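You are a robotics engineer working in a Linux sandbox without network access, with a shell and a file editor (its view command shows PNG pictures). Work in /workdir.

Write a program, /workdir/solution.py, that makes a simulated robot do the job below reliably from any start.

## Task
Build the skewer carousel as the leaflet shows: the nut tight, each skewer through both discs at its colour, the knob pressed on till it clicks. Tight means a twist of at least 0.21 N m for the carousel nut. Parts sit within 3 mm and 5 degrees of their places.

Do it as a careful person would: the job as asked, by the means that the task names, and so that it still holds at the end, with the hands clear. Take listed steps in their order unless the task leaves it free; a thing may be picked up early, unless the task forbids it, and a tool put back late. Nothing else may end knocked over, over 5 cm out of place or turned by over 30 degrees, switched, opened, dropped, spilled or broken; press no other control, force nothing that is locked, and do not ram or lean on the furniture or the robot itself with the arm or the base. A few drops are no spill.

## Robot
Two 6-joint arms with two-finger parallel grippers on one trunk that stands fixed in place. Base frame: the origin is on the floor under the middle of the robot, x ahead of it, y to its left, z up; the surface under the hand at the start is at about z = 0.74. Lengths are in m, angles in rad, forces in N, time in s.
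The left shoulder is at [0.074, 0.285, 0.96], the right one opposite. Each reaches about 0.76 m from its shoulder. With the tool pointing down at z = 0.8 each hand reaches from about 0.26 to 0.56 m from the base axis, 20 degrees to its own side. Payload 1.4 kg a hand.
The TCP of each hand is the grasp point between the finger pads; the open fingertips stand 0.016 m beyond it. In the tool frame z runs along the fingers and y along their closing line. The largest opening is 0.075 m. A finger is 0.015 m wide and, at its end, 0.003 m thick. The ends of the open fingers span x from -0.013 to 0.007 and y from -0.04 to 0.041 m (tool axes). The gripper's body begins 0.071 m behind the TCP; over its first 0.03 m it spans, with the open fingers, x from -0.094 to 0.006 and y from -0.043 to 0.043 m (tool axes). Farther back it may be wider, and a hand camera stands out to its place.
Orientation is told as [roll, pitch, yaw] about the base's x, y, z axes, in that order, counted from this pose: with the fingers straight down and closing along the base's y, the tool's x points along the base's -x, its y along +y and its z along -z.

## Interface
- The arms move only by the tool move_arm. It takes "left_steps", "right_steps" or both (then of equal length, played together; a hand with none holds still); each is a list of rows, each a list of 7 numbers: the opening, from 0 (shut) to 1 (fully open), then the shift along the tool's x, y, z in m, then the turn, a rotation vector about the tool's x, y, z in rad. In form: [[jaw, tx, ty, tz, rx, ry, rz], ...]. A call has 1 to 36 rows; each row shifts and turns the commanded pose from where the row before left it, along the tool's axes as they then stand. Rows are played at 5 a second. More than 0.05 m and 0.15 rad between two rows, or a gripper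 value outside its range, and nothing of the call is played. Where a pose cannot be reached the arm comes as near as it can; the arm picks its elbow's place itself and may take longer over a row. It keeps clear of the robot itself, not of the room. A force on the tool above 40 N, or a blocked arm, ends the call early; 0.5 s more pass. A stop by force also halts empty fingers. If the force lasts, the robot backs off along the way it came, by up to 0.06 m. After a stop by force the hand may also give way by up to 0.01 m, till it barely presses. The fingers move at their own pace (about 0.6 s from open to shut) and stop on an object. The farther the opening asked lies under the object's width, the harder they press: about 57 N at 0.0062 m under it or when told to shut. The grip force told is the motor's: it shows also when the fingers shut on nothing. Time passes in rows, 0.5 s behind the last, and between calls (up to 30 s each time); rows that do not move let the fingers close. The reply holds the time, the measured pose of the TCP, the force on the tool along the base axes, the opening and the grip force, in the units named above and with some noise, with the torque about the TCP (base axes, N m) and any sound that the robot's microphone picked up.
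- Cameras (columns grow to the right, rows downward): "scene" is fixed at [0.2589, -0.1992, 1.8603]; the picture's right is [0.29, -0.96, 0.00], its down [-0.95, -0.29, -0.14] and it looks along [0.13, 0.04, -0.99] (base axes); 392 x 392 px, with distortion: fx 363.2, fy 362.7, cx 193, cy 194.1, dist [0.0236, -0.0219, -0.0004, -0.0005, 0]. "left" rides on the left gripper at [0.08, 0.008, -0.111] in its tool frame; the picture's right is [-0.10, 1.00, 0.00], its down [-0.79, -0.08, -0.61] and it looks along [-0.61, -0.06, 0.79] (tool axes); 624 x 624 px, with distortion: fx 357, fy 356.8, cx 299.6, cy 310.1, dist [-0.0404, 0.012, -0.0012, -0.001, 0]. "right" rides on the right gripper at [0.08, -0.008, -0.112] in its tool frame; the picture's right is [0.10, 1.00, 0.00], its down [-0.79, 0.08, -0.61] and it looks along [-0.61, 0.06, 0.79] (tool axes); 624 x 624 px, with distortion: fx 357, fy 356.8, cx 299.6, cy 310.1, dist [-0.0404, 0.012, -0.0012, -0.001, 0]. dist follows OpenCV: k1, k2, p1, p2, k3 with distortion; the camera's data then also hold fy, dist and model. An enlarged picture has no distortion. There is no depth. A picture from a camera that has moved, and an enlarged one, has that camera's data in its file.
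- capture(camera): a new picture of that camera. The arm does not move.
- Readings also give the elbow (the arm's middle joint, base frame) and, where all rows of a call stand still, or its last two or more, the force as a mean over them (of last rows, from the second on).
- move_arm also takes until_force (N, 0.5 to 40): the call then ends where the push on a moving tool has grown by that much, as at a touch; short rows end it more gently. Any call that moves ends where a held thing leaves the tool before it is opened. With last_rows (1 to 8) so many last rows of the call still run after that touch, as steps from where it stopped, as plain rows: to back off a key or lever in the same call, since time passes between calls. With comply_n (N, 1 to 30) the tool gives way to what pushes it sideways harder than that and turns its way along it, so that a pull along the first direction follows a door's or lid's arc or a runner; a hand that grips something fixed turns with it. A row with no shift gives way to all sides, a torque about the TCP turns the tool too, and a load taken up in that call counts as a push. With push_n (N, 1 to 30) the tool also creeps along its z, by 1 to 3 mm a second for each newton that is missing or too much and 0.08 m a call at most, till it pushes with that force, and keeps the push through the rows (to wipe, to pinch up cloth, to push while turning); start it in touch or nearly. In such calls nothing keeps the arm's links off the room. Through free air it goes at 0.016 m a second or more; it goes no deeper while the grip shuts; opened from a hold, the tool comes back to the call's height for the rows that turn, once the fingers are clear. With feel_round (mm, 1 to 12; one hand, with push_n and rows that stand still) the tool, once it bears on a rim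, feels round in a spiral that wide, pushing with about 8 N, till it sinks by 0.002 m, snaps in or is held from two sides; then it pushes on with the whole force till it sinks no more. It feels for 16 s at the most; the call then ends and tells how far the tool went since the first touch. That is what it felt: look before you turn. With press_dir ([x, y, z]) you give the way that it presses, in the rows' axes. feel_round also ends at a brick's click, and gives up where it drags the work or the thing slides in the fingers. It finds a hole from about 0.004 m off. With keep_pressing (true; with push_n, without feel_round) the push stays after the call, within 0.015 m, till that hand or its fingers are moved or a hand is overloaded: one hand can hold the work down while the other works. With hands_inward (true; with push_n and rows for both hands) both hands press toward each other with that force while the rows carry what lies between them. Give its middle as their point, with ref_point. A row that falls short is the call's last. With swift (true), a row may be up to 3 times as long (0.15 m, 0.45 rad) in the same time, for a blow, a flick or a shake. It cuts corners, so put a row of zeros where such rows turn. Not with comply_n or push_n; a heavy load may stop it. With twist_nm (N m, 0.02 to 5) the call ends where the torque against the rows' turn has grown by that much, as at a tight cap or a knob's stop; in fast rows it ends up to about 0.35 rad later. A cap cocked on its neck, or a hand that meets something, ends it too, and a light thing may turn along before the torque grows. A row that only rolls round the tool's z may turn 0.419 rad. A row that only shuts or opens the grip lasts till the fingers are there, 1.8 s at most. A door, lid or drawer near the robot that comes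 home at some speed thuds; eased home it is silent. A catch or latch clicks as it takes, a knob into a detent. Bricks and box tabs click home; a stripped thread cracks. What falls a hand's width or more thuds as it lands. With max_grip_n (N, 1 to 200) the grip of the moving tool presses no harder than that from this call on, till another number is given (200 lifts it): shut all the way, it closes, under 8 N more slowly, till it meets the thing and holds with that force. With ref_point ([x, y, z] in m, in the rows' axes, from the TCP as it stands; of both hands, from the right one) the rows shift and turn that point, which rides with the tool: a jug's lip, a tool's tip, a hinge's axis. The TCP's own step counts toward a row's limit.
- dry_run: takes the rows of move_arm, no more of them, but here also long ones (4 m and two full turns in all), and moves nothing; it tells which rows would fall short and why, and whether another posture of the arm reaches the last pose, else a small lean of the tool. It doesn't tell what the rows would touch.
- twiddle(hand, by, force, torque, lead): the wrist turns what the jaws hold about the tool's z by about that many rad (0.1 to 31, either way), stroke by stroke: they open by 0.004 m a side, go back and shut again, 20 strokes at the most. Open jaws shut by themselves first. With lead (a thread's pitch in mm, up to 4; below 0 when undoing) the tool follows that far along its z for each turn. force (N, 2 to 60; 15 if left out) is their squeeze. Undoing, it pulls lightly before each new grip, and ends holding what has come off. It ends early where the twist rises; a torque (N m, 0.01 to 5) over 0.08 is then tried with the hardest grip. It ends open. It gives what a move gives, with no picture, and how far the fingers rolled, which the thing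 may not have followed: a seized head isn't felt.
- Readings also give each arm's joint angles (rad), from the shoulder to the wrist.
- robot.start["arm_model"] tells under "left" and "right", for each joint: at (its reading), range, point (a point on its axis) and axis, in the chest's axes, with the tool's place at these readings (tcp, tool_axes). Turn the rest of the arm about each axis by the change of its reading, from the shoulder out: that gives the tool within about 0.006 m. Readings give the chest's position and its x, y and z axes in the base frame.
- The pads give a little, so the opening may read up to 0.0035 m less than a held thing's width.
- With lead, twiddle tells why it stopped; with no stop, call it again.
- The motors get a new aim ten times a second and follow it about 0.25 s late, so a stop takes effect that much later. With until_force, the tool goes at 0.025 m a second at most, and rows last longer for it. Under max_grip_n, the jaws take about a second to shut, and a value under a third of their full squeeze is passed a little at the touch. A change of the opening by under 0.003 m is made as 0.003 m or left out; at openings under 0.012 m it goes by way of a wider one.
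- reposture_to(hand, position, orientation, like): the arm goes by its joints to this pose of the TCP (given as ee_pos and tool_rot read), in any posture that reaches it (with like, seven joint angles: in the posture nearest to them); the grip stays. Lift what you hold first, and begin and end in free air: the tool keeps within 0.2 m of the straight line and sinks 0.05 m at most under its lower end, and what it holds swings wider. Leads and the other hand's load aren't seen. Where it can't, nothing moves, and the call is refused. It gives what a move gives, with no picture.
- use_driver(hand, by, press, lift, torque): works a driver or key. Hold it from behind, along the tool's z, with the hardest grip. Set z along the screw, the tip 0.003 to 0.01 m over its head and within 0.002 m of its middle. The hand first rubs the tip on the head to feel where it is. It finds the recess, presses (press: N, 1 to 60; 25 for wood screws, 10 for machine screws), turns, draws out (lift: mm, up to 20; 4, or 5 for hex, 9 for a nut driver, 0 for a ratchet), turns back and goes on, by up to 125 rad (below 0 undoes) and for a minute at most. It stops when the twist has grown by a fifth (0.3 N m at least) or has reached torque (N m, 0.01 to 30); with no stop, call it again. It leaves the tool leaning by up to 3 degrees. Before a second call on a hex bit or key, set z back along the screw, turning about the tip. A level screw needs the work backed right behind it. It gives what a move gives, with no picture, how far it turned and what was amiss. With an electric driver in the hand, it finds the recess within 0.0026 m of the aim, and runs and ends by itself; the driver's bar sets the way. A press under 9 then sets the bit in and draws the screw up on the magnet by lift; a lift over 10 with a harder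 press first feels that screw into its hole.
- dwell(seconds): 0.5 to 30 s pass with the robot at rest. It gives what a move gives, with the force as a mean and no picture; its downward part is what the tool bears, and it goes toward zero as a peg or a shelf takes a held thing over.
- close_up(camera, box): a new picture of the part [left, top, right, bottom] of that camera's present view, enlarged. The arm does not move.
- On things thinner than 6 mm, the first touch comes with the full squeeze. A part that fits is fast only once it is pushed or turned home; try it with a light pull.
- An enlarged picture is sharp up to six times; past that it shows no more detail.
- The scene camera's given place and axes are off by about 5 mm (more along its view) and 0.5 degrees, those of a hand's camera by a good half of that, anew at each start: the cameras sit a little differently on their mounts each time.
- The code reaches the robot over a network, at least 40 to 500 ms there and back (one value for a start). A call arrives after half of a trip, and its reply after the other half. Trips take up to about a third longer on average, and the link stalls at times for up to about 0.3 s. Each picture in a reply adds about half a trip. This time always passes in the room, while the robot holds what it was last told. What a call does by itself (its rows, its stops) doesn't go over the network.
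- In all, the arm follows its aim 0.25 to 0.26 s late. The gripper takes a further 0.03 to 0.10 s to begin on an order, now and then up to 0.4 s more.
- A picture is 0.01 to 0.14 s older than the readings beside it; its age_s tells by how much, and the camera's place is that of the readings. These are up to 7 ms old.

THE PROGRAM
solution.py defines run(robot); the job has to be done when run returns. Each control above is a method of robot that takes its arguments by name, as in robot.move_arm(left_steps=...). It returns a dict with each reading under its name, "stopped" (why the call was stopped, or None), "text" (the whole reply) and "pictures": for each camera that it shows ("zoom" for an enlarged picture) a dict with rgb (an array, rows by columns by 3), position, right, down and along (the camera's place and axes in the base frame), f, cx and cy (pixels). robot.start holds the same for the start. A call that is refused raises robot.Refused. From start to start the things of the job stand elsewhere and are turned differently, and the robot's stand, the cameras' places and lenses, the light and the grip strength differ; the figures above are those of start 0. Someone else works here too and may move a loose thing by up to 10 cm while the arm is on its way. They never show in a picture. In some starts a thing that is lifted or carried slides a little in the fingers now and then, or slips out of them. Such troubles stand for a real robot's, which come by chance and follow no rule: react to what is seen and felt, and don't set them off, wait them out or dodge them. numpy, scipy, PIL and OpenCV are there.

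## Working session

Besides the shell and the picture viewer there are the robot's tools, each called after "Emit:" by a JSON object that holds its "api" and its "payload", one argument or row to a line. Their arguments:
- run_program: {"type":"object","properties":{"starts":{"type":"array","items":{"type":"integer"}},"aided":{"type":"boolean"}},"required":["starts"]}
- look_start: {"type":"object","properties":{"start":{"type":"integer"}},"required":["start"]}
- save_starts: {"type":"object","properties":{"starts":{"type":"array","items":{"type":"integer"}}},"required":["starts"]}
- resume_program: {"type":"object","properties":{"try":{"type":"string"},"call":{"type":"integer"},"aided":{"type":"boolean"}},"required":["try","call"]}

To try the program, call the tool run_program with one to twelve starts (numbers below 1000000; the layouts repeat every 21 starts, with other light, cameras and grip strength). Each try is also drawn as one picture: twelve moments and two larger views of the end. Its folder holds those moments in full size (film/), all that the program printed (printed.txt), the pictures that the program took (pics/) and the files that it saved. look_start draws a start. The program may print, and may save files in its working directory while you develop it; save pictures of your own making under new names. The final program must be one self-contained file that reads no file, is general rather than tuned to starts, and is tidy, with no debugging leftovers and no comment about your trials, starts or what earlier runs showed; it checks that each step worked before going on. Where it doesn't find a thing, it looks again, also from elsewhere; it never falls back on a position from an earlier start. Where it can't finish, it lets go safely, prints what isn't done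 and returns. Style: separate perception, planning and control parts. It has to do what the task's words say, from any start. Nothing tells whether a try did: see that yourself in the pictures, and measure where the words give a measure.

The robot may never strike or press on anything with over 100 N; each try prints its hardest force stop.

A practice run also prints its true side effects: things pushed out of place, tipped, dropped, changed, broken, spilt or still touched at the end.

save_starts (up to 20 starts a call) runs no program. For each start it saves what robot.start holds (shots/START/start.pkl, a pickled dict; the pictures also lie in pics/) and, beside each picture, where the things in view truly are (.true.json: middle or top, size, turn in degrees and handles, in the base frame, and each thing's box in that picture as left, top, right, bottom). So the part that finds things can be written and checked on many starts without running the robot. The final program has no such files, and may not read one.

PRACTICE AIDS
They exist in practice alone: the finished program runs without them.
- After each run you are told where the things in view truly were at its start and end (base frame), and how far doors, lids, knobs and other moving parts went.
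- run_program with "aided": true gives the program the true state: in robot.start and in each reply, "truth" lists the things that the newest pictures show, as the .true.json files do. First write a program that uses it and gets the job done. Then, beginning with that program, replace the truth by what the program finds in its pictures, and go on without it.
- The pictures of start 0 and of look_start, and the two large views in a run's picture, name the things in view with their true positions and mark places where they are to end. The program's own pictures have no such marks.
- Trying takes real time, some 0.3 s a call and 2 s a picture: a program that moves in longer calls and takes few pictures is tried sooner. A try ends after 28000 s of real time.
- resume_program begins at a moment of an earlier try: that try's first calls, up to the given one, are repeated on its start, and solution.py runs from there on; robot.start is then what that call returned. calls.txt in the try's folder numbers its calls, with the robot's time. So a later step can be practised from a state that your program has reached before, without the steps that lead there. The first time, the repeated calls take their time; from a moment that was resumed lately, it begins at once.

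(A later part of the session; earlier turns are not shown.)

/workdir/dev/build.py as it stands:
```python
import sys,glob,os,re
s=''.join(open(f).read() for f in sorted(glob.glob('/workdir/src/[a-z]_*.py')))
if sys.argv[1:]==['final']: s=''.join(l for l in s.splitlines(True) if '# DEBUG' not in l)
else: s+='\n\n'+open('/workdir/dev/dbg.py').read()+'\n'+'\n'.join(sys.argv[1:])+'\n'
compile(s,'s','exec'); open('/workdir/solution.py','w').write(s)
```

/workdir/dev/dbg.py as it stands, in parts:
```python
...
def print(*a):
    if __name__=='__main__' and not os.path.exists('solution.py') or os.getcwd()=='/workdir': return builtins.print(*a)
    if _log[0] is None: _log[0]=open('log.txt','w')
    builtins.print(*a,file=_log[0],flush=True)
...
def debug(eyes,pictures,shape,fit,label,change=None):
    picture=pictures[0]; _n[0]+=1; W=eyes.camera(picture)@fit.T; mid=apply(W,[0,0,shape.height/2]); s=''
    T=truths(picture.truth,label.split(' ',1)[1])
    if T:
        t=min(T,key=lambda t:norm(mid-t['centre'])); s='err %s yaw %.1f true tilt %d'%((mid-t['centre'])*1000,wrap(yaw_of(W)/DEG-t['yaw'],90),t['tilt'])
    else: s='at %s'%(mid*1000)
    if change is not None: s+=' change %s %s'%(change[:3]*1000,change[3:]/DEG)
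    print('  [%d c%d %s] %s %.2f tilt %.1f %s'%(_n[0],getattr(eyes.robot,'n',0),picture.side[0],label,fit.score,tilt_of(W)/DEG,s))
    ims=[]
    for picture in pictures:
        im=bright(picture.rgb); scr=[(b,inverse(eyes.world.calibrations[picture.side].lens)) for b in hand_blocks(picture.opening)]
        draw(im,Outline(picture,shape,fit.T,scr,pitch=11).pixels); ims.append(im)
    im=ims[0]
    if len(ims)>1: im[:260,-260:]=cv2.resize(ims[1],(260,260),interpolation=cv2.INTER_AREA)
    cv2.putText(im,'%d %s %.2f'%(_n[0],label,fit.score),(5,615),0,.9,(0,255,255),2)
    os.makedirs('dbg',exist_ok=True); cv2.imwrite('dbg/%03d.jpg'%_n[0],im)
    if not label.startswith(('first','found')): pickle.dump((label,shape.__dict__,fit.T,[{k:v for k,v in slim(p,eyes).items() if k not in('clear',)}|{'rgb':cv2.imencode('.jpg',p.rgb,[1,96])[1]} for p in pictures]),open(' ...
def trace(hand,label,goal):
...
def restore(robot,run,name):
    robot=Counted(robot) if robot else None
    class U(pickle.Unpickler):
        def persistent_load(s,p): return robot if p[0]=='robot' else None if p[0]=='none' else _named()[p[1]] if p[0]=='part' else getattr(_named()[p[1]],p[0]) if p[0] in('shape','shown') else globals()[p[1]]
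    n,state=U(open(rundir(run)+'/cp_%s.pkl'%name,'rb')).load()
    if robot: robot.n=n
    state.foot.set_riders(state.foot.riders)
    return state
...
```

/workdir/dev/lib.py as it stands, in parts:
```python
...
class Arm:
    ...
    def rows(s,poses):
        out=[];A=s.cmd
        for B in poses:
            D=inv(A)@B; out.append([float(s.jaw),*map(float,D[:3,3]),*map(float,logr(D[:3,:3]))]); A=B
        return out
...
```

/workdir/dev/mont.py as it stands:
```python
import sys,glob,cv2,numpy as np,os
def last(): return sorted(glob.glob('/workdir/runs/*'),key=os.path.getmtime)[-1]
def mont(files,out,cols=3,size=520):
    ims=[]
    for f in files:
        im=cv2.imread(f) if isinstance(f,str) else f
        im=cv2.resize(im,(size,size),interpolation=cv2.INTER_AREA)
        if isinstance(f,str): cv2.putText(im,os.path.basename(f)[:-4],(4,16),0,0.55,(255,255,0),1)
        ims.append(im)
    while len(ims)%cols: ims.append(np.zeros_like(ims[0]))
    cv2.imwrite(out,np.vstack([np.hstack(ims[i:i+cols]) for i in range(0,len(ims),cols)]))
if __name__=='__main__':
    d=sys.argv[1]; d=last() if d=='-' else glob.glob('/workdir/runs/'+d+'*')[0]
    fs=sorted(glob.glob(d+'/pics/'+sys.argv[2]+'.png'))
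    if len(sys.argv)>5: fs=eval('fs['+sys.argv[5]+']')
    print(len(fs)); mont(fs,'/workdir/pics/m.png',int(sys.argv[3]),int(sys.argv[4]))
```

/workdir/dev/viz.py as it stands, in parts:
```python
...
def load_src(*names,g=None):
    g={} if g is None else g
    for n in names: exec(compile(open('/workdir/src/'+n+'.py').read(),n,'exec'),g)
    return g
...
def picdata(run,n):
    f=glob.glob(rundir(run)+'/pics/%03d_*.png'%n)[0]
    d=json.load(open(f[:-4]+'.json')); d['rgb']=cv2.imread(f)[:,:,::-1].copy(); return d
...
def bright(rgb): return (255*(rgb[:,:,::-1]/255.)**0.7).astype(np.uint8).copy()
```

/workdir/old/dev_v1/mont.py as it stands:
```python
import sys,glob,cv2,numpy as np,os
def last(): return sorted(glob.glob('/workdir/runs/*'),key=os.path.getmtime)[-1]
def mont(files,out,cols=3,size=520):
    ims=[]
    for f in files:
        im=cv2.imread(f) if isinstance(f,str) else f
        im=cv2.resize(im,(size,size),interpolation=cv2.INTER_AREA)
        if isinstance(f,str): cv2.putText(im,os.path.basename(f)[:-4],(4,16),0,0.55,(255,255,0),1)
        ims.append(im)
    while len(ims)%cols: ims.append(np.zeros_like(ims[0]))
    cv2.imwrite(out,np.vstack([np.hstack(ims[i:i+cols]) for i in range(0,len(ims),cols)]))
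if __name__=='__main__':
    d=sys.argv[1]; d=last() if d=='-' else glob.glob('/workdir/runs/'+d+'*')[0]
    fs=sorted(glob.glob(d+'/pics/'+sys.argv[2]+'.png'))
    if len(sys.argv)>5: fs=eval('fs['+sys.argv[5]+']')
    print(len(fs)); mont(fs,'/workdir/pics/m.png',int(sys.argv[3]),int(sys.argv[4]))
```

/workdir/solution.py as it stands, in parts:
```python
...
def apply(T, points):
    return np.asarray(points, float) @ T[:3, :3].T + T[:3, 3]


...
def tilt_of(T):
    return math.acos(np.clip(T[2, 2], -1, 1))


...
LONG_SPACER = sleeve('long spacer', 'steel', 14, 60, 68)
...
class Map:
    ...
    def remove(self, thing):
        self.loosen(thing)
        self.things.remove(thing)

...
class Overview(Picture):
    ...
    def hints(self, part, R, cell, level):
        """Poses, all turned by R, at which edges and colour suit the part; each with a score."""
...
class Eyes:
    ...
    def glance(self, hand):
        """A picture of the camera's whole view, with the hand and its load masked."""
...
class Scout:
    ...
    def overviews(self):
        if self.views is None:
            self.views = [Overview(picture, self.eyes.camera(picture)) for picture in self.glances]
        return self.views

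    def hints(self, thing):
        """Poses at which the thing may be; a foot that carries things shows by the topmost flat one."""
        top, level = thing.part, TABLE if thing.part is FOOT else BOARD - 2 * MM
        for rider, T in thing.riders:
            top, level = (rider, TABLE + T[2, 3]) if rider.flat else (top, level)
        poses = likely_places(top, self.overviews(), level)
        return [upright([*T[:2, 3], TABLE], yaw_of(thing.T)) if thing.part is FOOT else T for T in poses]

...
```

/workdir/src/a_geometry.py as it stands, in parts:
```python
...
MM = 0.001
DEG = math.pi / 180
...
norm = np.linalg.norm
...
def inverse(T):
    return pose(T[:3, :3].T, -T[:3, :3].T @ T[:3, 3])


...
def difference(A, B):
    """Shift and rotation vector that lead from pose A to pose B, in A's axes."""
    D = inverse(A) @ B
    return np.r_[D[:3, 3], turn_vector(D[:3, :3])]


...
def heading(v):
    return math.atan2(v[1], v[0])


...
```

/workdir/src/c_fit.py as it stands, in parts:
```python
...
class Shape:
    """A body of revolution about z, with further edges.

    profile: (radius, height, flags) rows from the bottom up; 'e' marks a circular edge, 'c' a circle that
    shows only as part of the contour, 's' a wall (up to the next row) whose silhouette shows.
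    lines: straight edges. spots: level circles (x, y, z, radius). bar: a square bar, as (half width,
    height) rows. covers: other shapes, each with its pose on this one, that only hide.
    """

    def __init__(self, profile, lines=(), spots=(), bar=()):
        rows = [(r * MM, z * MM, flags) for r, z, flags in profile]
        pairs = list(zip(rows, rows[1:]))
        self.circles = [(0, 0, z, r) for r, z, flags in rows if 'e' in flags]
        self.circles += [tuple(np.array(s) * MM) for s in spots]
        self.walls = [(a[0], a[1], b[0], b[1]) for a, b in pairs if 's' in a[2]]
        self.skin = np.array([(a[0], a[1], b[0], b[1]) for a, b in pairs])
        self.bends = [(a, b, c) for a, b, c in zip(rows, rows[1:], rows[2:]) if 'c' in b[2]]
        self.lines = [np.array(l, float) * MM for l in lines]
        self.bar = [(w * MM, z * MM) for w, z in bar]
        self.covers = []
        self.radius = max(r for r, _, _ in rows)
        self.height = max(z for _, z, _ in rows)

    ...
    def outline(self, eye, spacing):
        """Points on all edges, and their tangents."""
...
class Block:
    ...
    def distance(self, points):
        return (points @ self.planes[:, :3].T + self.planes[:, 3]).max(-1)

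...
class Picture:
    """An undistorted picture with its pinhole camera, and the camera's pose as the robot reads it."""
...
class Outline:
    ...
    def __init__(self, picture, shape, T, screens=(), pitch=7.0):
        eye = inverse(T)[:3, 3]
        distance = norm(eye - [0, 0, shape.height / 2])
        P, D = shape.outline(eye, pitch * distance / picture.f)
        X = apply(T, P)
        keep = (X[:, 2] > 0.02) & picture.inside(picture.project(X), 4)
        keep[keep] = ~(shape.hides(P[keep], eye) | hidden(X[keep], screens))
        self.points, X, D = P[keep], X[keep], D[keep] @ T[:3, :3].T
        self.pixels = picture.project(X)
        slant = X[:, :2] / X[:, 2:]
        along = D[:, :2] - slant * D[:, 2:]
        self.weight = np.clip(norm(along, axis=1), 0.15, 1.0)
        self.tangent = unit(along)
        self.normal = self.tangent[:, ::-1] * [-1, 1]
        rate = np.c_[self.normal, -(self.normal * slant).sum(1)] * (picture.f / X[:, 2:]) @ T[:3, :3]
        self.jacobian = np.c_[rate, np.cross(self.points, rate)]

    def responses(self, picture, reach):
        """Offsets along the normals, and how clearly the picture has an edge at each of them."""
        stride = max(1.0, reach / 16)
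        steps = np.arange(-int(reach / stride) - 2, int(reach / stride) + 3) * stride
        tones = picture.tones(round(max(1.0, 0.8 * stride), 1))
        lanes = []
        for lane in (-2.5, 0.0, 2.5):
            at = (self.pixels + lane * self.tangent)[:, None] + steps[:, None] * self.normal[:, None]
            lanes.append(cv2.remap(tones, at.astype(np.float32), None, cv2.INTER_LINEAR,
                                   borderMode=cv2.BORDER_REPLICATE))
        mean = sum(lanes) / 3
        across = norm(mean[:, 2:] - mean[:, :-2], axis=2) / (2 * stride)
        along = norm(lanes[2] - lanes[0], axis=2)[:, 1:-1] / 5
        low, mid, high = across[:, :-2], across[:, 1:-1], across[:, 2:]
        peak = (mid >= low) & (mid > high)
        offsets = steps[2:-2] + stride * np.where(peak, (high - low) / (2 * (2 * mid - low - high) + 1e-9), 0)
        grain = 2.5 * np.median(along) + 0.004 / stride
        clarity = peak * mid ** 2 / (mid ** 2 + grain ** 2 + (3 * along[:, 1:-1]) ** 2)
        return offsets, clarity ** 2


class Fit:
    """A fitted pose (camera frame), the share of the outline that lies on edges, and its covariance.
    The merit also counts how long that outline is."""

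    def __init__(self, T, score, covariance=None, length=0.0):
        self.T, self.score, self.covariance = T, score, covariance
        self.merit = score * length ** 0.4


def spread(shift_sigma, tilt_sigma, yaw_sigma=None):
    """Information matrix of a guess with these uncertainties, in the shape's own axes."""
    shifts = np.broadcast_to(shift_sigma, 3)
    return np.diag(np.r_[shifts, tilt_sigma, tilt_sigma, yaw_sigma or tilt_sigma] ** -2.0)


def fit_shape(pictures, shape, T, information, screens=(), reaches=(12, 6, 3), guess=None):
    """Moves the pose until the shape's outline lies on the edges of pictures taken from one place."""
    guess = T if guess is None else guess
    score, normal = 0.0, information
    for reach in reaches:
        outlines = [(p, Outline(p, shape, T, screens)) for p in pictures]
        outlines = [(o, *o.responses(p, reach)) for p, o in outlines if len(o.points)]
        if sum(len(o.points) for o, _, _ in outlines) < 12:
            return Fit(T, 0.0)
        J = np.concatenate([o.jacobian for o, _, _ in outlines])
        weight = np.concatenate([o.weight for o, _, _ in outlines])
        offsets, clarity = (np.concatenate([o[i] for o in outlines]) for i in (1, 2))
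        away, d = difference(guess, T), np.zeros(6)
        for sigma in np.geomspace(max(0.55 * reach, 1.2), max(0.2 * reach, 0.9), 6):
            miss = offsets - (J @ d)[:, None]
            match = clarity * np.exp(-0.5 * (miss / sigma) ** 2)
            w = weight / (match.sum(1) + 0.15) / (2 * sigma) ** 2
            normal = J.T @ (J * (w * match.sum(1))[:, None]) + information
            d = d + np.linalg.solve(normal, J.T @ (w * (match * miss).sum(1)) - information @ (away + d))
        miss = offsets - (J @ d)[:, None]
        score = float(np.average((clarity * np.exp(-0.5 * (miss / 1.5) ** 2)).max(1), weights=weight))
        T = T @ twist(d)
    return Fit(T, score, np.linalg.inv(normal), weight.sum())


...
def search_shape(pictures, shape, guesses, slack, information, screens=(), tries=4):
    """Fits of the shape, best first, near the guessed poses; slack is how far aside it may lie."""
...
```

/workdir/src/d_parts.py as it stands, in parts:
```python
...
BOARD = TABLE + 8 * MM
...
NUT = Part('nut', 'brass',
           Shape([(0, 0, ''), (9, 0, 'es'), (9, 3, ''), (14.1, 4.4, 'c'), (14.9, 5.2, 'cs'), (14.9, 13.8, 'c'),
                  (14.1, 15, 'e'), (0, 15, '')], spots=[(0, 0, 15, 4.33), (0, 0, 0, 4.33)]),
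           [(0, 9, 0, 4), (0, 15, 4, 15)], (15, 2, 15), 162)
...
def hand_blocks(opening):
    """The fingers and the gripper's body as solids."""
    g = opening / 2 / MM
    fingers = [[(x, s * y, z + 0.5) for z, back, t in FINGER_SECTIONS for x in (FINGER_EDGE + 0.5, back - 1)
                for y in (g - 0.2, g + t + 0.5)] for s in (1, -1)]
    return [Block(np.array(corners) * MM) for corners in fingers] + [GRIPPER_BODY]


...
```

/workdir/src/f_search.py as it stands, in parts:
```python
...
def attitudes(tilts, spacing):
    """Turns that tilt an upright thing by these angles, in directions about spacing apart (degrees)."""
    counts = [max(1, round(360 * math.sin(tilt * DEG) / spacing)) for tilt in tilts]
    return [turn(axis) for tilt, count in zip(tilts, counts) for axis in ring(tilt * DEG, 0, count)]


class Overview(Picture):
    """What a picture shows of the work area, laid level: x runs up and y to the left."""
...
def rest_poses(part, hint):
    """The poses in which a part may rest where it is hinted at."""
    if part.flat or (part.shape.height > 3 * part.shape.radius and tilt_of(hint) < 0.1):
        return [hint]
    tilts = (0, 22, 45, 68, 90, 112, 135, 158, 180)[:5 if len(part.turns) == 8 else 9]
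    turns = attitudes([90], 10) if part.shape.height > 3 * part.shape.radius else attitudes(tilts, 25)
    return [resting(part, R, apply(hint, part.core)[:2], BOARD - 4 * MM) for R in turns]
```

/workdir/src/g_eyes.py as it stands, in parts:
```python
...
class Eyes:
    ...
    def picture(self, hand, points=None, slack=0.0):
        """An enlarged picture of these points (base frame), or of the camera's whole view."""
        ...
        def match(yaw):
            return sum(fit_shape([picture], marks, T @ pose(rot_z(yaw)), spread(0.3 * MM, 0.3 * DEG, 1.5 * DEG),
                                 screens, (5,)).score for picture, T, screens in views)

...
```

```bash
cd /workdir; python3 - <<'E'
import sys; sys.path.insert(0,'dev')
from mont import mont; import cv2
ims=[cv2.imread('runs/032_start30/dbg/%03d.jpg'%i) for i in (59,)]+[cv2.imread('runs/032_start67/dbg/%03d.jpg'%i) for i in (50,86,87,98,99)]
mont(ims,'pics/m.png',3,500)
E
```

```text
(no output)
```

View /workdir/pics/m.png

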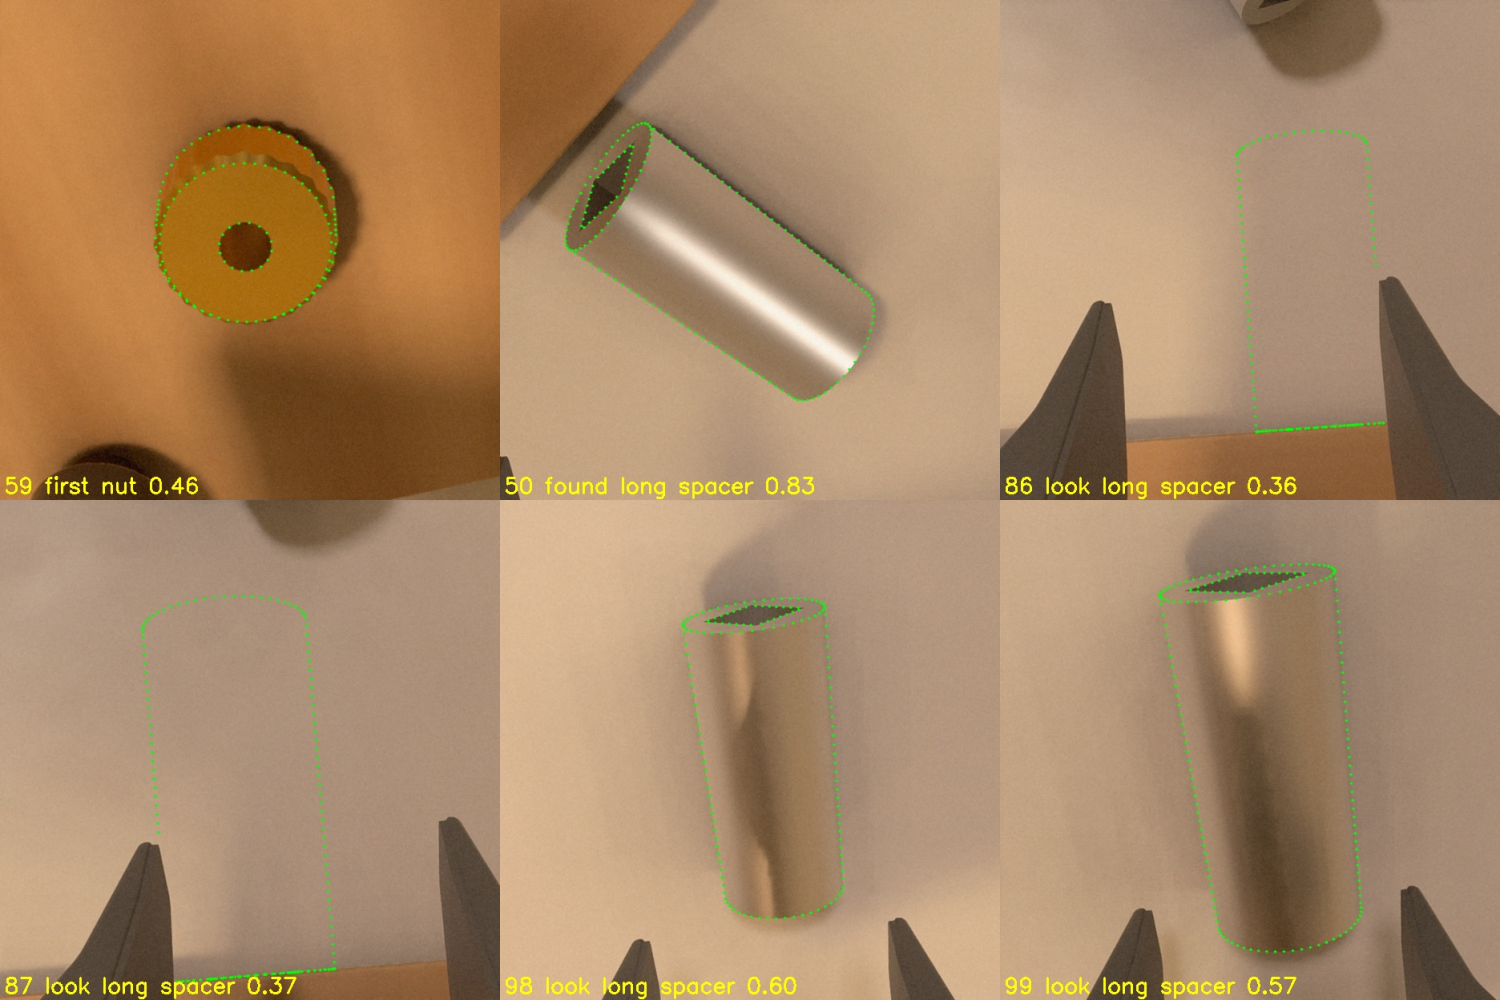

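```bash
cd /workdir; cat dev/viz.py dev/t_search.py; ls runs/032_start67/pics | sed -n '1,6p'; ls runs/032_start67/pics | wc -l; grep -n "close_up" runs/032_start67/calls.txt | awk -F'[: ]' '{printf "%s ",$2}' | cut -c1-900; echo; ls runs/032_start67/pics/*.png | xargs -n1 basename | tr '\n' ' ' | sed 's/_zoom.png//g' | cut -c1-900;  grep -h "found nut\|look nut\|load nut" runs/0[23]*/log.txt | awk '{print $4,$6}' | tr '\n' ';' | cut -c1-1500
```

```text
import json,glob,cv2,numpy as np,os
def load_src(*names,g=None):
    g={} if g is None else g
    for n in names: exec(compile(open('/workdir/src/'+n+'.py').read(),n,'exec'),g)
    return g
def rundir(d):
    return sorted(glob.glob('/workdir/runs/*'),key=os.path.getmtime)[-1] if d=='-' else glob.glob('/workdir/runs/'+d+'*')[0]
def picdata(run,n):
    f=glob.glob(rundir(run)+'/pics/%03d_*.png'%n)[0]
    d=json.load(open(f[:-4]+'.json')); d['rgb']=cv2.imread(f)[:,:,::-1].copy(); return d
def draw(im,pix,col=(0,255,0),k=1):
    for p in pix: cv2.circle(im,(int(p[0]*16*k+8*(k-1)),int(p[1]*16*k+8*(k-1))),18,col,-1,cv2.LINE_AA,4)
    return im
def bright(rgb): return (255*(rgb[:,:,::-1]/255.)**0.7).astype(np.uint8).copy()
import sys,pickle,time; sys.path.insert(0,'/workdir/dev')
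from viz import *
load_src('a_geometry','b_arm','c_fit','d_parts','e_map','f_search',g=globals())
np.set_printoptions(precision=0,suppress=True,linewidth=200)
ims=[]
for s in sys.argv[1:]:
    G,TR=pickle.load(open(glob.glob('/workdir/runs/*_start%s/glances.pkl'%s)[-1],'rb'))
    st=pickle.load(open('/workdir/shots/%s/start.pkl'%s,'rb')); O=[]; t0=time.time()
    for g in G:
        p=Picture.__new__(Picture); p.__dict__.update(g); p.clear=np.ones((624,624),np.uint8)
        lens=Calibration(st,p.side).lens
        for b in hand_blocks(p.opening):
            px=p.project(apply(inverse(lens),b.corners)).clip(-3000,3000); cv2.fillConvexPoly(p.clear,cv2.convexHull(np.int32(px)),0)
        p.clear[[0,-1]]=p.clear[:,[0,-1]]=0
        p.clear=cv2.erode(p.clear,np.ones((21,21)))
        O.append(Overview(p,p.guess))
    print('start',s,'overviews %.1fs'%(time.time()-t0))
    for part in [FOOT]+STACK+[NUT,KNOB,RED_SKEWER,GREEN_SKEWER]:
        t0=time.time(); P=likely_places(part,O); w=part.name.split()
        T=[t for t in TR if w[0] in t['name'] and w[-1] in t['name']]
        out=[]
        for sc,X in P[:6 if 'skewer' in part.name else 4]:
            m=apply(X,part.middle); d=min([norm((m-t['centre'])[:2]) for t in T] or [9])*1000
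            out.append('%.2f %s%s'%(sc,'ok%d'%d if d<30 else m[:2]*1000,' L' if tilt_of(X)>1 else ''))
        print('  %-13s %.1fs'%(part.name,time.time()-t0),' | '.join(out))
    for b,T in find_boards(O): print('  board',b.half*2000,T[:2,3]*1000,round(yaw_of(T)/DEG))
    col=dict(red=(0,0,255),green=(0,200,0),brass=(0,255,255),wood=(30,100,160),black=(255,60,0),steel=(200,200,200))
    ims.append(np.hstack([sum(O[i].materials[k][...,None]*np.array(c) for k,c in col.items()).astype(np.uint8) for i in (0,1,5,7)]))
im=np.vstack(ims); cv2.imwrite('/workdir/pics/m.png',cv2.resize(im,None,fx=.45,fy=.45,interpolation=cv2.INTER_AREA))
000_left.json
000_left.png
000_right.json
000_right.png
000_scene.json
000_scene.png
570
2 4 6 8 10 12 15 17 19 21 25 27 29 30 33 34 36 38 42 44 46 49 51 53 55 57 59 62 64 66 68 70 72 74 76 79 81 84 86 89 92 94 96 98 100 102 105 107 109 111 113 116 118 121 123 126 128 130 140 141 146 148 157 159 160 161 181 182 184 186 192 194 195 196 213 214 216 218 229 231 232 233 252 253 256 258 275 277 279 281 284 286 288 290 293 297 299 301 303 305 307 309 312 314 316 318 320 322 325 328 330 332 334 347 349 351 353 356 358 360 362 364 368 370 373 375 377 379 381 383 386 388 390 392 394 399 401 403 405 408 410 412 414 417 420 423 426 428 430 432 434 436 439 441 443 445 447 451 455 457 459 461 463 465 468 470 472 474 477 480 482 486 491 493 495 497 500 502 504 506 510 513 516 519 521 523 525 527 529 532 534 536 538 540 542 544 546 548 550 552 554 557 559 561 563 566 569 571 575 580 582 584 586 589 591 593 595 599 601 603 606 608 610 612 614 617 619 621 623 625 627 629 633 635 637 639 641 

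000_left.png 000_right.png 000_scene.png 003 006 008 011 013 015 019 022 024 026 032 035 038 039 044 045 047 050 056 058 060 064 067 069 072 074 076 080 082 085 087 089 092 094 096 100 102 106 108 112 116 118 121 123 125 127 131 133 135 138 140 143 146 149 151 155 157 159 170 171 177 179 188 191 192 193 214 215 217 219 225 227 228 229 247 248 250 252 264 266 267 268 288 289 292 294 312 314 316 318 321 324 326 328 332 336 338 340 342 345 347 349 352 354 356 358 361 363 366 369 371 374 376 389 391 393 395 398 400 403 405 407 411 413 417 419 421 423 425 427 430 432 434 436 439 444 446 448 450 453 455 457 459 463 466 469 473 475 477 479 481 483 486 488 490 492 494 499 503 505 507 509 511 513 516 518 521 523 526 529 531 536 541 543 545 547 550 552 554 556 560 564 567 570 572 574 576 578 580 583 585 588 590 592 594 596 598 600 602 604 606 609 611 613 615 619 622 624 628 633 635 637 639 642 644
found 0.56;found 0.42;look 0.52;look 0.54;load 0.73;load 0.68;found 0.51;found 0.45;look 0.46;look 0.50;load 0.63;load 0.61;load 0.60;load 0.60;found 0.53;found 0.49;found 0.51;found 0.49;look 0.51;look 0.46;load 0.61;load 0.61;load 0.59;
```

```bash
cd /workdir; python3 - <<'E'
def sub(f,a,b,n=1):
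    s=open(f).read(); assert s.count(a)>=1,(f,a); open(f,'w').write(s.replace(a,b) if n==0 else s.replace(a,b,n))
f='src/c_fit.py'
sub(f,"""    def responses(self, picture, reach):
        \"\"\"Offsets along the normals, and how clearly the picture has an edge at each of them.\"\"\"
        stride = max(1.0, reach / 16)
""","""    def responses(self, picture, reach):
        \"\"\"Offsets along the normals, and how clearly the picture has an edge at each of them.\"\"\"
        stride, reach = max(self.coarse, reach / 16), max(reach, 3 * self.coarse)
""")
sub(f,"""        for lane in (-2.5, 0.0, 2.5):
""","""        for lane in np.array([-2.5, 0.0, 2.5]) * self.coarse:
""")
sub(f,"""axis=2)[:, 1:-1] / 5
""","""axis=2)[:, 1:-1] / (5 * self.coarse)
""")
sub(f,"""        P, D = shape.outline(eye, pitch * distance / picture.f)
""","""        self.coarse = max(1.0, round(2 * shape.rough * picture.f / distance) / 2)
        P, D = shape.outline(eye, pitch * distance / picture.f)
""")
sub(f,"""lines=(), spots=(), bar=()):""","""lines=(), spots=(), bar=(), rough=0.0):""")
sub(f,"""        self.covers = []
""","""        self.rough, self.covers = rough * MM, []
""")
sub(f,"""    height) rows. covers: other""","""    height) rows. rough: how far the edges stray from all this. covers: other""")
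sub(f,"""        J = np.concatenate([o.jacobian for o, _, _ in outlines])
        weight = np.concatenate([o.weight for o, _, _ in outlines])
        offsets, clarity = (np.concatenate([o[i] for o in outlines]) for i in (1, 2))
        away, d = difference(guess, T), np.zeros(6)
        for sigma in np.geomspace(max(0.55 * reach, 1.2), max(0.2 * reach, 0.9), 6):
""","""        J, weight, normals = (np.concatenate([getattr(o, name) for o, _, _ in outlines])
                              for name in ('jacobian', 'weight', 'normal'))
        offsets, clarity = (np.concatenate([o[i] for o in outlines]) for i in (1, 2))
        away, d, coarse = difference(guess, T), np.zeros(6), outlines[0][0].coarse
        for sigma in np.geomspace(max(0.55 * reach, 1.2 * coarse), max(0.2 * reach, 0.9 * coarse), 6):
""")
sub(f,"""        score = float(np.average((clarity * np.exp(-0.5 * (miss / 1.5) ** 2)).max(1), weights=weight))
""","""        met = (clarity * np.exp(-0.5 * (miss / (1.5 * coarse)) ** 2)).max(1)
        found, due = (np.linalg.det(normals.T @ (normals * w[:, None]) + 1e-3 * np.eye(2)) for w in (weight * met, weight))
        score = math.sqrt(max(found, 0) / due)
""")
E
cat > dev/t_nut.py <<'E'
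import sys,pickle,time; sys.path.insert(0,'/workdir/dev')
from viz import *; from mont import mont
load_src('a_geometry','b_arm','c_fit','d_parts','e_map','f_search',g=globals())
np.set_printoptions(precision=1,suppress=True,linewidth=200)
def pic(d):
    p=Picture.__new__(Picture); p.__dict__.update(d); p._tones={}
    if p.rgb.ndim<3: p.rgb=cv2.imdecode(p.rgb,1)
    p.clear=np.ones(p.rgb.shape[:2],np.uint8); return p
def cases(word,runs='03*'):
    for log in sorted(glob.glob('/workdir/runs/%s/log.txt'%runs)):
        for l in open(log):
            if l.startswith('  [') and any(w+' '+word in l for w in('look','load','slid','rider')):
                f=os.path.dirname(log)+'/dbg/%03d.pkl'%int(l[3:].split()[0])
                if os.path.exists(f) and os.path.getsize(f)>1000:
                    try: label,sh,T,P=pickle.load(open(f,'rb'))
                    except Exception: continue
                    yield f[14:-4],label,T,[pic(p) for p in P]
def scr(p): return [(b,inverse(p.lens)) for b in hand_blocks(p.opening)]
if __name__=='__main__':
    A=[(0, 0, ''), (9, 0, 'es'), (9, 3, ''), (14.1, 4.4, 'c'), (14.9, 5.2, 'cs'), (14.9, 13.8, 'c'),(14.1, 15, 'e'), (0, 15, '')]
    B=[(0, 0, ''), (9, 0, 'es'), (9, 3, ''), (14.1, 4.4, 'c'), (14.8, 5.2, 'cs'), (14.8, 13.8, ''),(14.5, 14.8, 'e'), (0, 15, '')]
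    sp=[(0, 0, 15, 4.33), (0, 0, 0, 4.33)]
    S=[Shape(A,spots=sp)]+[Shape(X,spots=sp,rough=r) for X in(A,B) for r in(.2,.3,.45)]
    C=[(n,l,T,P) for n,l,T,P in cases('nut')]
    for f in sorted(glob.glob('/workdir/runs/0[23]*/keep/*.pkl')):
        name,hint,P=pickle.load(open(f,'rb'))
        if name!='nut' or len(C)>44: continue
        if any(c[0][:11]==f[14:25] and c[1]=='keep' for c in C): continue
        for d in P:
            p=pic(d); g=[inverse(p.guess)@T for T in rest_poses(NUT,hint)]
            C.append((f[14:-4],'keep',search_shape([p],S[0],g,.018,spread(.01,12*DEG),scr(p),10)[0].T,[p]))
    for n,l,T,P in C:
        out=[]
        for s in S:
            fit=fit_shape(P,s,T,spread(.01,4*DEG),scr(P[0]),(8,5,3)); d=inverse(T)@fit.T
            out.append('%.2f %4.1f'%(fit.score,(norm(fit.T[:3,3])-norm(T[:3,3]))*1000))
        print(n[:12],l[:5],'%.1f'%(P[0].f/norm(T[:3,3])/1000),' | '.join(out))
E
python3 dev/t_nut.py
```

```text
031_start0/d look  7.9 0.50 -0.1 | 0.54 -0.6 | 0.60 -0.9 | 0.66 -0.5 | 0.44 -3.0 | 0.54 -2.8 | 0.62 -1.9
031_start0/d look  11.8 0.49 -0.0 | 0.63  0.6 | 0.66  0.6 | 0.70  0.6 | 0.55 -1.3 | 0.61 -1.2 | 0.67 -0.5
031_start0/d load  12.7 0.67  0.7 | 0.74  0.4 | 0.73  0.6 | 0.71  0.7 | 0.56 -1.2 | 0.60 -0.8 | 0.62 -0.5
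031_start0/d load  12.8 0.62  0.0 | 0.71  0.3 | 0.68  0.7 | 0.64  0.8 | 0.51 -1.2 | 0.56 -0.7 | 0.56 -0.3
031_start0/d rider 11.0 0.44 -1.9 | 0.52 -1.9 | 0.53 -1.7 | 0.52 -1.0 | 0.41 -4.6 | 0.43 -3.7 | 0.45 -2.3
031_start0/d rider 10.9 0.43 -1.6 | 0.51 -3.2 | 0.53 -3.1 | 0.53 -3.1 | 0.42 -5.9 | 0.45 -5.2 | 0.47 -4.3
031_start0/d rider 11.2 0.37 -2.8 | 0.44 -2.8 | 0.43 -3.1 | 0.47 -4.0 | 0.36 -6.2 | 0.37 -6.0 | 0.44 -5.8
031_start3/d look  8.1 0.44  0.1 | 0.51 -0.0 | 0.59 -0.1 | 0.68  0.3 | 0.44 -2.2 | 0.53 -1.6 | 0.64 -0.5
031_start3/d look  11.6 0.48  0.3 | 0.62 -0.0 | 0.65  0.0 | 0.70  0.4 | 0.52 -2.1 | 0.59 -1.8 | 0.65 -0.9
031_start3/d load  12.8 0.57 -0.0 | 0.68  0.2 | 0.69  0.8 | 0.69  1.3 | 0.53 -1.3 | 0.58 -0.7 | 0.63  0.1
031_start3/d load  12.8 0.55  0.3 | 0.64  0.0 | 0.63  0.5 | 0.63  1.1 | 0.49 -1.5 | 0.54 -1.0 | 0.57 -0.2
031_start3/d load  12.8 0.53 -0.1 | 0.62  0.1 | 0.60  0.6 | 0.59  1.2 | 0.47 -1.7 | 0.50 -1.1 | 0.51 -0.2
031_start3/d load  12.7 0.54  0.4 | 0.63  0.5 | 0.62  1.0 | 0.59  1.6 | 0.48 -1.2 | 0.52 -0.6 | 0.52  0.3
031_start3/d rider 11.3 0.39 -2.0 | 0.47 -1.7 | 0.49 -1.3 | 0.50 -0.7 | 0.40 -4.4 | 0.42 -3.9 | 0.46 -2.5
031_start3/d rider 10.8 0.33 -2.5 | 0.43 -2.6 | 0.47 -2.8 | 0.50 -3.3 | 0.38 -5.1 | 0.42 -4.6 | 0.46 -4.2
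031_start3/d rider 11.2 0.48 -0.3 | 0.57 -2.1 | 0.59 -1.9 | 0.56 -1.3 | 0.41 -4.5 | 0.47 -3.2 | 0.51 -1.9
032_start78/ look  7.9 0.50 -0.1 | 0.56 -0.2 | 0.62 -0.4 | 0.68  0.3 | 0.46 -2.1 | 0.55 -1.9 | 0.63 -0.8
032_start78/ look  11.7 0.43 -0.1 | 0.59  0.3 | 0.62  0.5 | 0.66  1.0 | 0.50 -1.9 | 0.55 -1.4 | 0.61 -0.4
032_start78/ load  12.5 0.62  0.4 | 0.68  0.2 | 0.68  0.5 | 0.70  0.9 | 0.52 -1.5 | 0.55 -1.1 | 0.59 -0.2
032_start78/ load  12.6 0.58  0.2 | 0.62 -0.4 | 0.59 -0.3 | 0.55  0.1 | 0.49 -1.7 | 0.50 -1.8 | 0.50 -1.2
032_start78/ load  12.6 0.55  0.1 | 0.63  0.2 | 0.61  0.5 | 0.58  0.8 | 0.47 -1.4 | 0.49 -1.0 | 0.49 -0.6
032_start78/ rider 10.7 0.38 -3.5 | 0.49 -3.6 | 0.51 -3.2 | 0.52 -2.6 | 0.42 -6.2 | 0.44 -5.4 | 0.46 -4.2
032_start78/ rider 11.0 0.42 -2.2 | 0.52 -1.4 | 0.53 -1.6 | 0.54 -1.8 | 0.43 -3.7 | 0.47 -3.3 | 0.51 -2.9
032_start78/ rider 11.2 0.32 -2.2 | 0.36 -3.2 | 0.37 -3.4 | 0.40 -4.6 | 0.29 -6.0 | 0.33 -5.4 | 0.37 -5.6
030_start3/k keep 6.5 0.49 -0.0 | 0.57 -0.1 | 0.61 -0.0 | 0.68  0.1 | 0.50 -2.5 | 0.56 -1.6 | 0.65 -1.0
030_start3/k keep 8.3 0.45  0.1 | 0.52 -0.6 | 0.59 -1.4 | 0.68 -0.5 | 0.45 -3.4 | 0.52 -3.2 | 0.63 -1.7
031_start0/k keep 6.6 0.56 -0.2 | 0.60 -1.1 | 0.63 -1.4 | 0.70 -1.7 | 0.48 -2.5 | 0.56 -2.5 | 0.67 -2.1
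031_start0/k keep 8.2 0.43  0.1 | 0.46 -0.2 | 0.53 -0.3 | 0.65 -0.5 | 0.41 -2.3 | 0.49 -1.4 | 0.62 -1.1
031_start3/k keep 6.5 0.51 -0.0 | 0.58 -0.1 | 0.62  0.1 | 0.69  0.2 | 0.50 -2.5 | 0.55 -1.5 | 0.66 -0.9
031_start3/k keep 8.3 0.45  0.1 | 0.52 -0.4 | 0.57 -1.3 | 0.68 -0.8 | 0.44 -3.1 | 0.52 -3.2 | 0.63 -1.9
032_start30/ keep 6.6 0.46 -0.1 | 0.51 -0.8 | 0.54 -1.1 | 0.63 -1.3 | 0.45 -2.5 | 0.51 -2.1 | 0.62 -1.7
032_start30/ keep 8.2 0.38  0.0 | 0.46 -0.5 | 0.56 -1.3 | 0.68 -1.2 | 0.41 -2.6 | 0.53 -2.7 | 0.65 -1.8
032_start67/ keep 6.5 0.53 -0.0 | 0.59 -0.1 | 0.62 -0.0 | 0.68  0.2 | 0.51 -2.1 | 0.57 -1.5 | 0.65 -0.8
032_start67/ keep 8.4 0.48  0.1 | 0.56 -0.5 | 0.61 -0.8 | 0.67 -0.4 | 0.51 -3.2 | 0.55 -2.9 | 0.63 -1.7
```

```bash
cd /workdir; python3 - <<'E'
def sub(f,a,b,n=1):
    s=open(f).read(); assert s.count(a)>=1,(f,a); open(f,'w').write(s.replace(a,b) if n==0 else s.replace(a,b,n))
sub('src/d_parts.py',"(0, 0, 0, 4.33)]),","(0, 0, 0, 4.33)], rough=0.45),")
E
cat > dev/t_score.py <<'E'
from t_nut import *
import collections,re
R=collections.defaultdict(list)
for log in sorted(glob.glob('/workdir/runs/03[12]*/log.txt')):
    for l in open(log):
        m=re.match(r'  \[(\d+) c\d+ .\] (look|load|slid|rider) ([a-z ]+) (\d\.\d\d)',l)
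        if not m: continue
        f=os.path.dirname(log)+'/dbg/%03d.pkl'%int(m[1])
        try: label,sh,T,P=pickle.load(open(f,'rb'))
        except Exception: continue
        s=Shape.__new__(Shape); s.rough=0.45*MM*(m[3]=='nut'); s.covers=[]; s.__dict__.update(sh); P=[pic(p) for p in P]
        fit=fit_shape(P,s,T,spread(.001,.3*DEG),scr(P[0]),(3,))
        R[m[2],m[3].replace('red ','').replace('green ','')].append((fit.score,float(m[4])))
for k,v in sorted(R.items()):
    v=np.array(v); print('%-22s n %2d new min %.2f med %.2f | old min %.2f med %.2f'%(' '.join(k),len(v),v[:,0].min(),np.median(v[:,0]),v[:,1].min(),np.median(v[:,1])), ' '.join('%.2f'%x for x in np.sort(v[:,0])[1:4]))
E
cd dev; python3 t_score.py
```

```text
load black disc        n  8 new min 0.77 med 0.80 | old min 0.80 med 0.84 0.77 0.79 0.79
load brass collar      n  8 new min 0.72 med 0.82 | old min 0.80 med 0.85 0.78 0.79 0.82
load drip pan          n 10 new min 0.47 med 0.57 | old min 0.58 med 0.68 0.50 0.55 0.56
load knob              n 19 new min 0.66 med 0.78 | old min 0.67 med 0.83 0.69 0.73 0.77
load long spacer       n  8 new min 0.80 med 0.89 | old min 0.82 med 0.90 0.85 0.86 0.88
load nut               n  9 new min 0.56 med 0.61 | old min 0.59 med 0.61 0.57 0.58 0.58
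load short spacer      n  9 new min 0.76 med 0.85 | old min 0.78 med 0.88 0.78 0.79 0.82
load silver disc       n  9 new min 0.62 med 0.70 | old min 0.71 med 0.75 0.68 0.69 0.70
load skewer            n 41 new min 0.45 med 0.71 | old min 0.59 med 0.77 0.47 0.49 0.53
look black disc        n 14 new min 0.79 med 0.84 | old min 0.82 med 0.87 0.81 0.82 0.82
look brass collar      n  8 new min 0.69 med 0.76 | old min 0.75 med 0.81 0.72 0.74 0.75
look drip pan          n 16 new min 0.39 med 0.69 | old min 0.43 med 0.70 0.54 0.60 0.61
look foot              n 141 new min 0.46 med 0.72 | old min 0.48 med 0.74 0.47 0.48 0.49
look knob              n  6 new min 0.46 med 0.72 | old min 0.60 med 0.73 0.53 0.71 0.73
look long spacer       n 12 new min 0.12 med 0.80 | old min 0.36 med 0.82 0.12 0.56 0.59
look nut               n  6 new min 0.67 med 0.67 | old min 0.46 med 0.51 0.67 0.67 0.67
look short spacer      n 10 new min 0.71 med 0.85 | old min 0.74 med 0.86 0.74 0.81 0.84
look silver disc       n 16 new min 0.72 med 0.78 | old min 0.74 med 0.81 0.74 0.75 0.75
look skewer            n 34 new min 0.34 med 0.69 | old min 0.57 med 0.73 0.44 0.44 0.49
rider black disc       n  4 new min 0.73 med 0.77 | old min 0.77 med 0.81 0.77 0.77 0.79
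rider brass collar     n  4 new min 0.68 med 0.69 | old min 0.78 med 0.79 0.68 0.70 0.71
rider drip pan         n  5 new min 0.65 med 0.69 | old min 0.68 med 0.75 0.67 0.69 0.74
rider long spacer      n  4 new min 0.49 med 0.52 | old min 0.66 med 0.67 0.50 0.55 0.59
rider nut              n  9 new min 0.39 med 0.51 | old min 0.39 med 0.47 0.45 0.48 0.50
rider short spacer     n  5 new min 0.60 med 0.63 | old min 0.69 med 0.72 0.62 0.63 0.67
rider silver disc      n  8 new min 0.54 med 0.69 | old min 0.71 med 0.77 0.56 0.56 0.67
rider skewer           n 17 new min 0.06 med 0.46 | old min 0.07 med 0.59 0.14 0.36 0.39
slid short spacer      n  1 new min 0.90 med 0.90 | old min 0.93 med 0.93 
slid silver disc       n  1 new min 0.74 med 0.74 | old min 0.78 med 0.78 
```

```bash
cd /workdir; python3 - <<'E'
def sub(f,a,b,n=1):
    s=open(f).read(); assert s.count(a)>=1,(f,a); open(f,'w').write(s.replace(a,b) if n==0 else s.replace(a,b,n))
sub('src/c_fit.py',"""        found, due = (np.linalg.det(normals.T @ (normals * w[:, None]) + 1e-3 * np.eye(2)) for w in (weight * met, weight))
        score = math.sqrt(max(found, 0) / due)
""","""        found, due = (np.linalg.det(normals.T * w @ normals + 1e-3 * np.eye(2)) for w in (weight * met, weight))
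        score = min(np.average(met, weights=weight), 1.4 * math.sqrt(found / due))
""")
sub('src/c_fit.py',"""the share of the outline that lies on edges, and its covariance.
    The merit also counts how long that outline is.""","""its covariance, and as its score the share of the outline that lies on
    edges (less where these all run one way). The merit also counts how long that outline is.""")
sub('dev/dbg.py',"pickle.dump((label,shape.__dict__,","pickle.dump((label,shape.__dict__|{'covers':[]},")
E
python3 dev/build.py; cat > dev/x7.py <<'E'
import sys; sys.path.insert(0,'/workdir'); sys.path.insert(0,'/workdir/dev')
from solution import *
import resource
def glances(job,run,numbers,sides,opening=0.04):
    out=[]
    for n,side in zip(numbers,sides):
        hand=job.hands[side=='r']; data=picdata(run,n)
        class R:
            def close_up(s,**k): return {'pictures':{'zoom':data}}
        job.eyes.robot=R(); out.append(job.eyes.glance(hand))
    return out
if __name__=='__main__':
    job=restore(None,'032_start67',4); S=job.scout
    th=[t for t in job.world.things if t.part is LONG_SPACER][0]; job.world.remove(th)
    S.glances=glances(job,'032_start67',[389,391,393,395,398,400,403,405],'llllrrrr'); S.views=None
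    print(resource.getrusage(0).ru_maxrss/1000); O=S.overviews(); print(resource.getrusage(0).ru_maxrss/1000)
    for T in S.hints(th)[:14]: print(apply(T,LONG_SPACER.core)*1000,round(tilt_of(T)/DEG),'taken %.0f'%(job.world.distance(apply(T,LONG_SPACER.core),fixtures=False)*1000))
    print(resource.getrusage(0).ru_maxrss/1000)
    cv2.imwrite('pics/m.png',cv2.resize(np.vstack([np.hstack([bright(O[i].rgb)*O[i].clear[...,None].astype(np.uint8) for i in r]) for r in((0,1),(2,3))]),None,fx=.7,fy=.7,interpolation=cv2.INTER_AREA))
E
python3 dev/x7.py
```

```text
107.712
953.948
[725.5   9.7 759.9] 90 taken 218
[716.6   7.8 776. ] 0 taken 212
[720.6  23.  759.9] 90 taken 226
[736.4  19.4 759.8] 90 taken 232
[ 574.  -370.9  760. ] 90 taken 21
[702.7  11.3 776. ] 0 taken 207
[ 519.4 -377.   760. ] 90 taken 16
[707.3  15.8 759.9] 90 taken 213
[221.2 -20.6 759.8] 90 taken 78
[692.7  21.8 759.9] 90 taken 208
[222.4  83.6 759.8] 90 taken 99
[683.   10.9 759.8] 90 taken 197
[ 589.7 -385.5  760. ] 90 taken 0
[ 467.3 -383.   760. ] 90 taken 19
1062.9
```

View /workdir/pics/m.png

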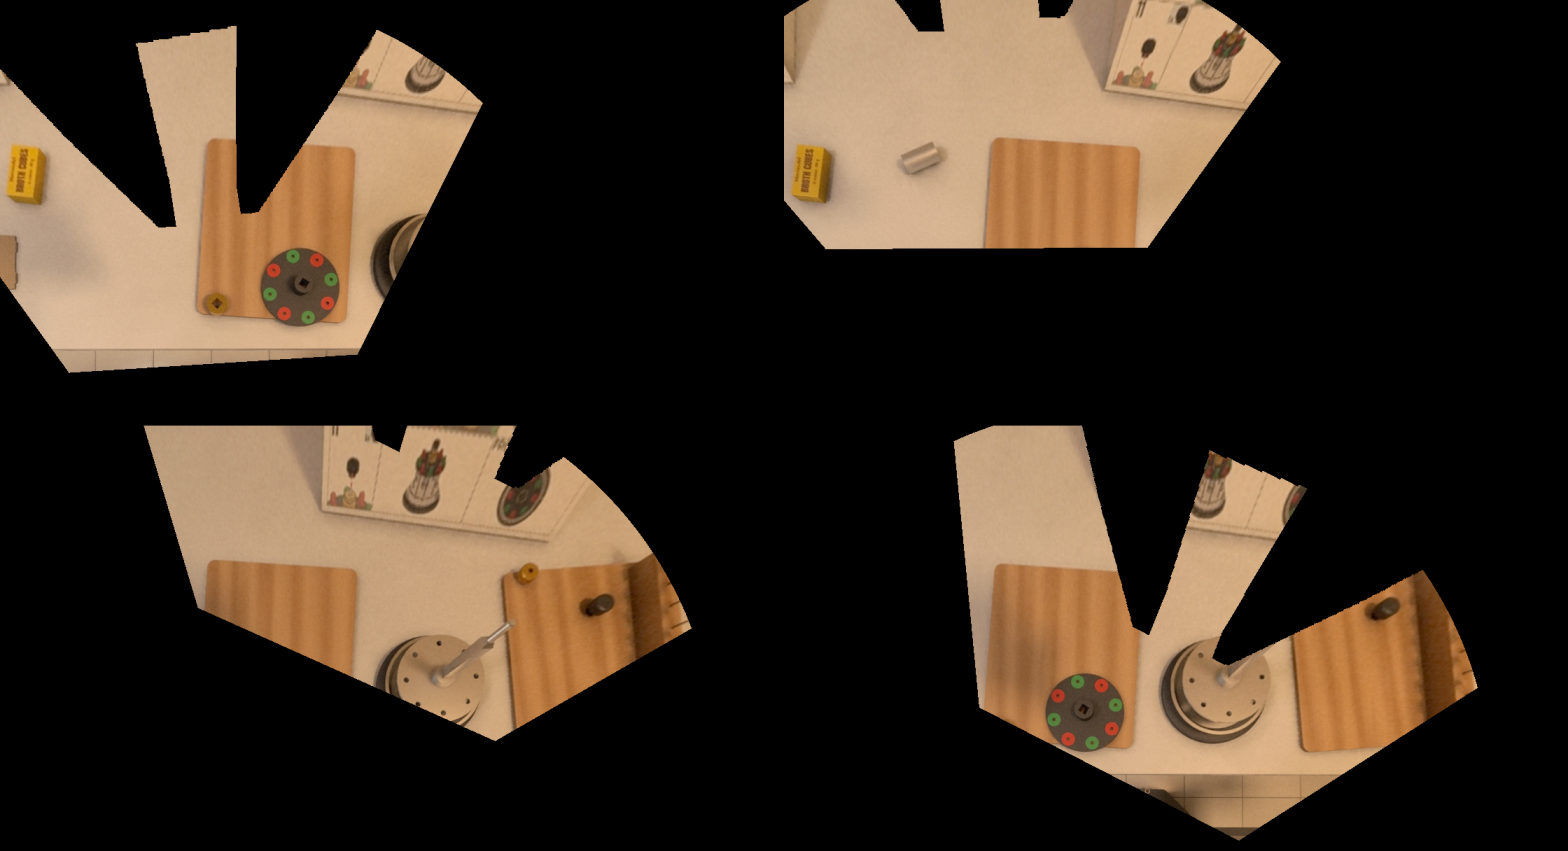

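```bash
cd /workdir; ls runs/*/glances.pkl | tr '\n' ' '; cat > dev/x8.py <<'E'
from x7 import *
job=restore(None,'032_start67',4); S=job.scout
S.glances=glances(job,'032_start67',[389,391,393,395,398,400,403,405],'llllrrrr'); S.views=None
O=S.overviews(); part=LONG_SPACER
for k,view in enumerate(O[:4]):
    H=[(s,apply(T,part.core)*1000,heading(T[:3,2])/DEG) for R in attitudes([90],15)[:12] for s,T in view.hints(part,R,Overview.CELL,BOARD-2*MM)]
    H.sort(key=lambda h:-h[0]); print(k,[('%.2f'%s,c[:2].round()) for s,c,a in H[:4]],'true',[('%.2f'%s,c[:2].round(),round(a)) for s,c,a in H if norm(c[:2]-[580,515])<25][:3])
v=O[1]; e=np.max([l[v.edges.reach:-v.edges.reach-2,v.edges.reach:-v.edges.reach-2] for l in v.edges.layers],0)
cv2.imwrite('pics/m.png',cv2.resize(np.vstack([bright(v.rgb)[:380,:720],np.uint8(np.clip(e,0,1)*255)[:380,:720,None].repeat(3,2)]),None,fx=1.6,fy=1.6))
E
python3 dev/x8.py
```

```text
runs/029_start11/glances.pkl runs/029_start18/glances.pkl runs/029_start2/glances.pkl runs/029_start25/glances.pkl runs/029_start36/glances.pkl runs/030_start15/glances.pkl runs/030_start3/glances.pkl runs/031_start0/glances.pkl runs/031_start3/glances.pkl runs/032_start30/glances.pkl runs/032_start67/glances.pkl runs/032_start78/glances.pkl 0 [('0.56', array([222., 412.])), ('0.56', array([555., 382.])), ('0.54', array([319., 311.])), ('0.54', array([305., 324.]))] true []
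1 [('0.66', array([569., 510.])), ('0.61', array([725.,  10.])), ('0.57', array([700., 158.])), ('0.57', array([564., 521.]))] true [('0.66', array([569., 510.]), -60), ('0.57', array([564., 521.]), -60), ('0.56', array([567., 510.]), -75)]
2 [('0.58', array([ 574., -371.])), ('0.56', array([ 519., -377.])), ('0.56', array([722., 154.])), ('0.55', array([734.,  -1.]))] true []
3 [('0.64', array([222.,  84.])), ('0.63', array([222.,  84.])), ('0.60', array([224., 118.])), ('0.58', array([224., 105.]))] true []
```

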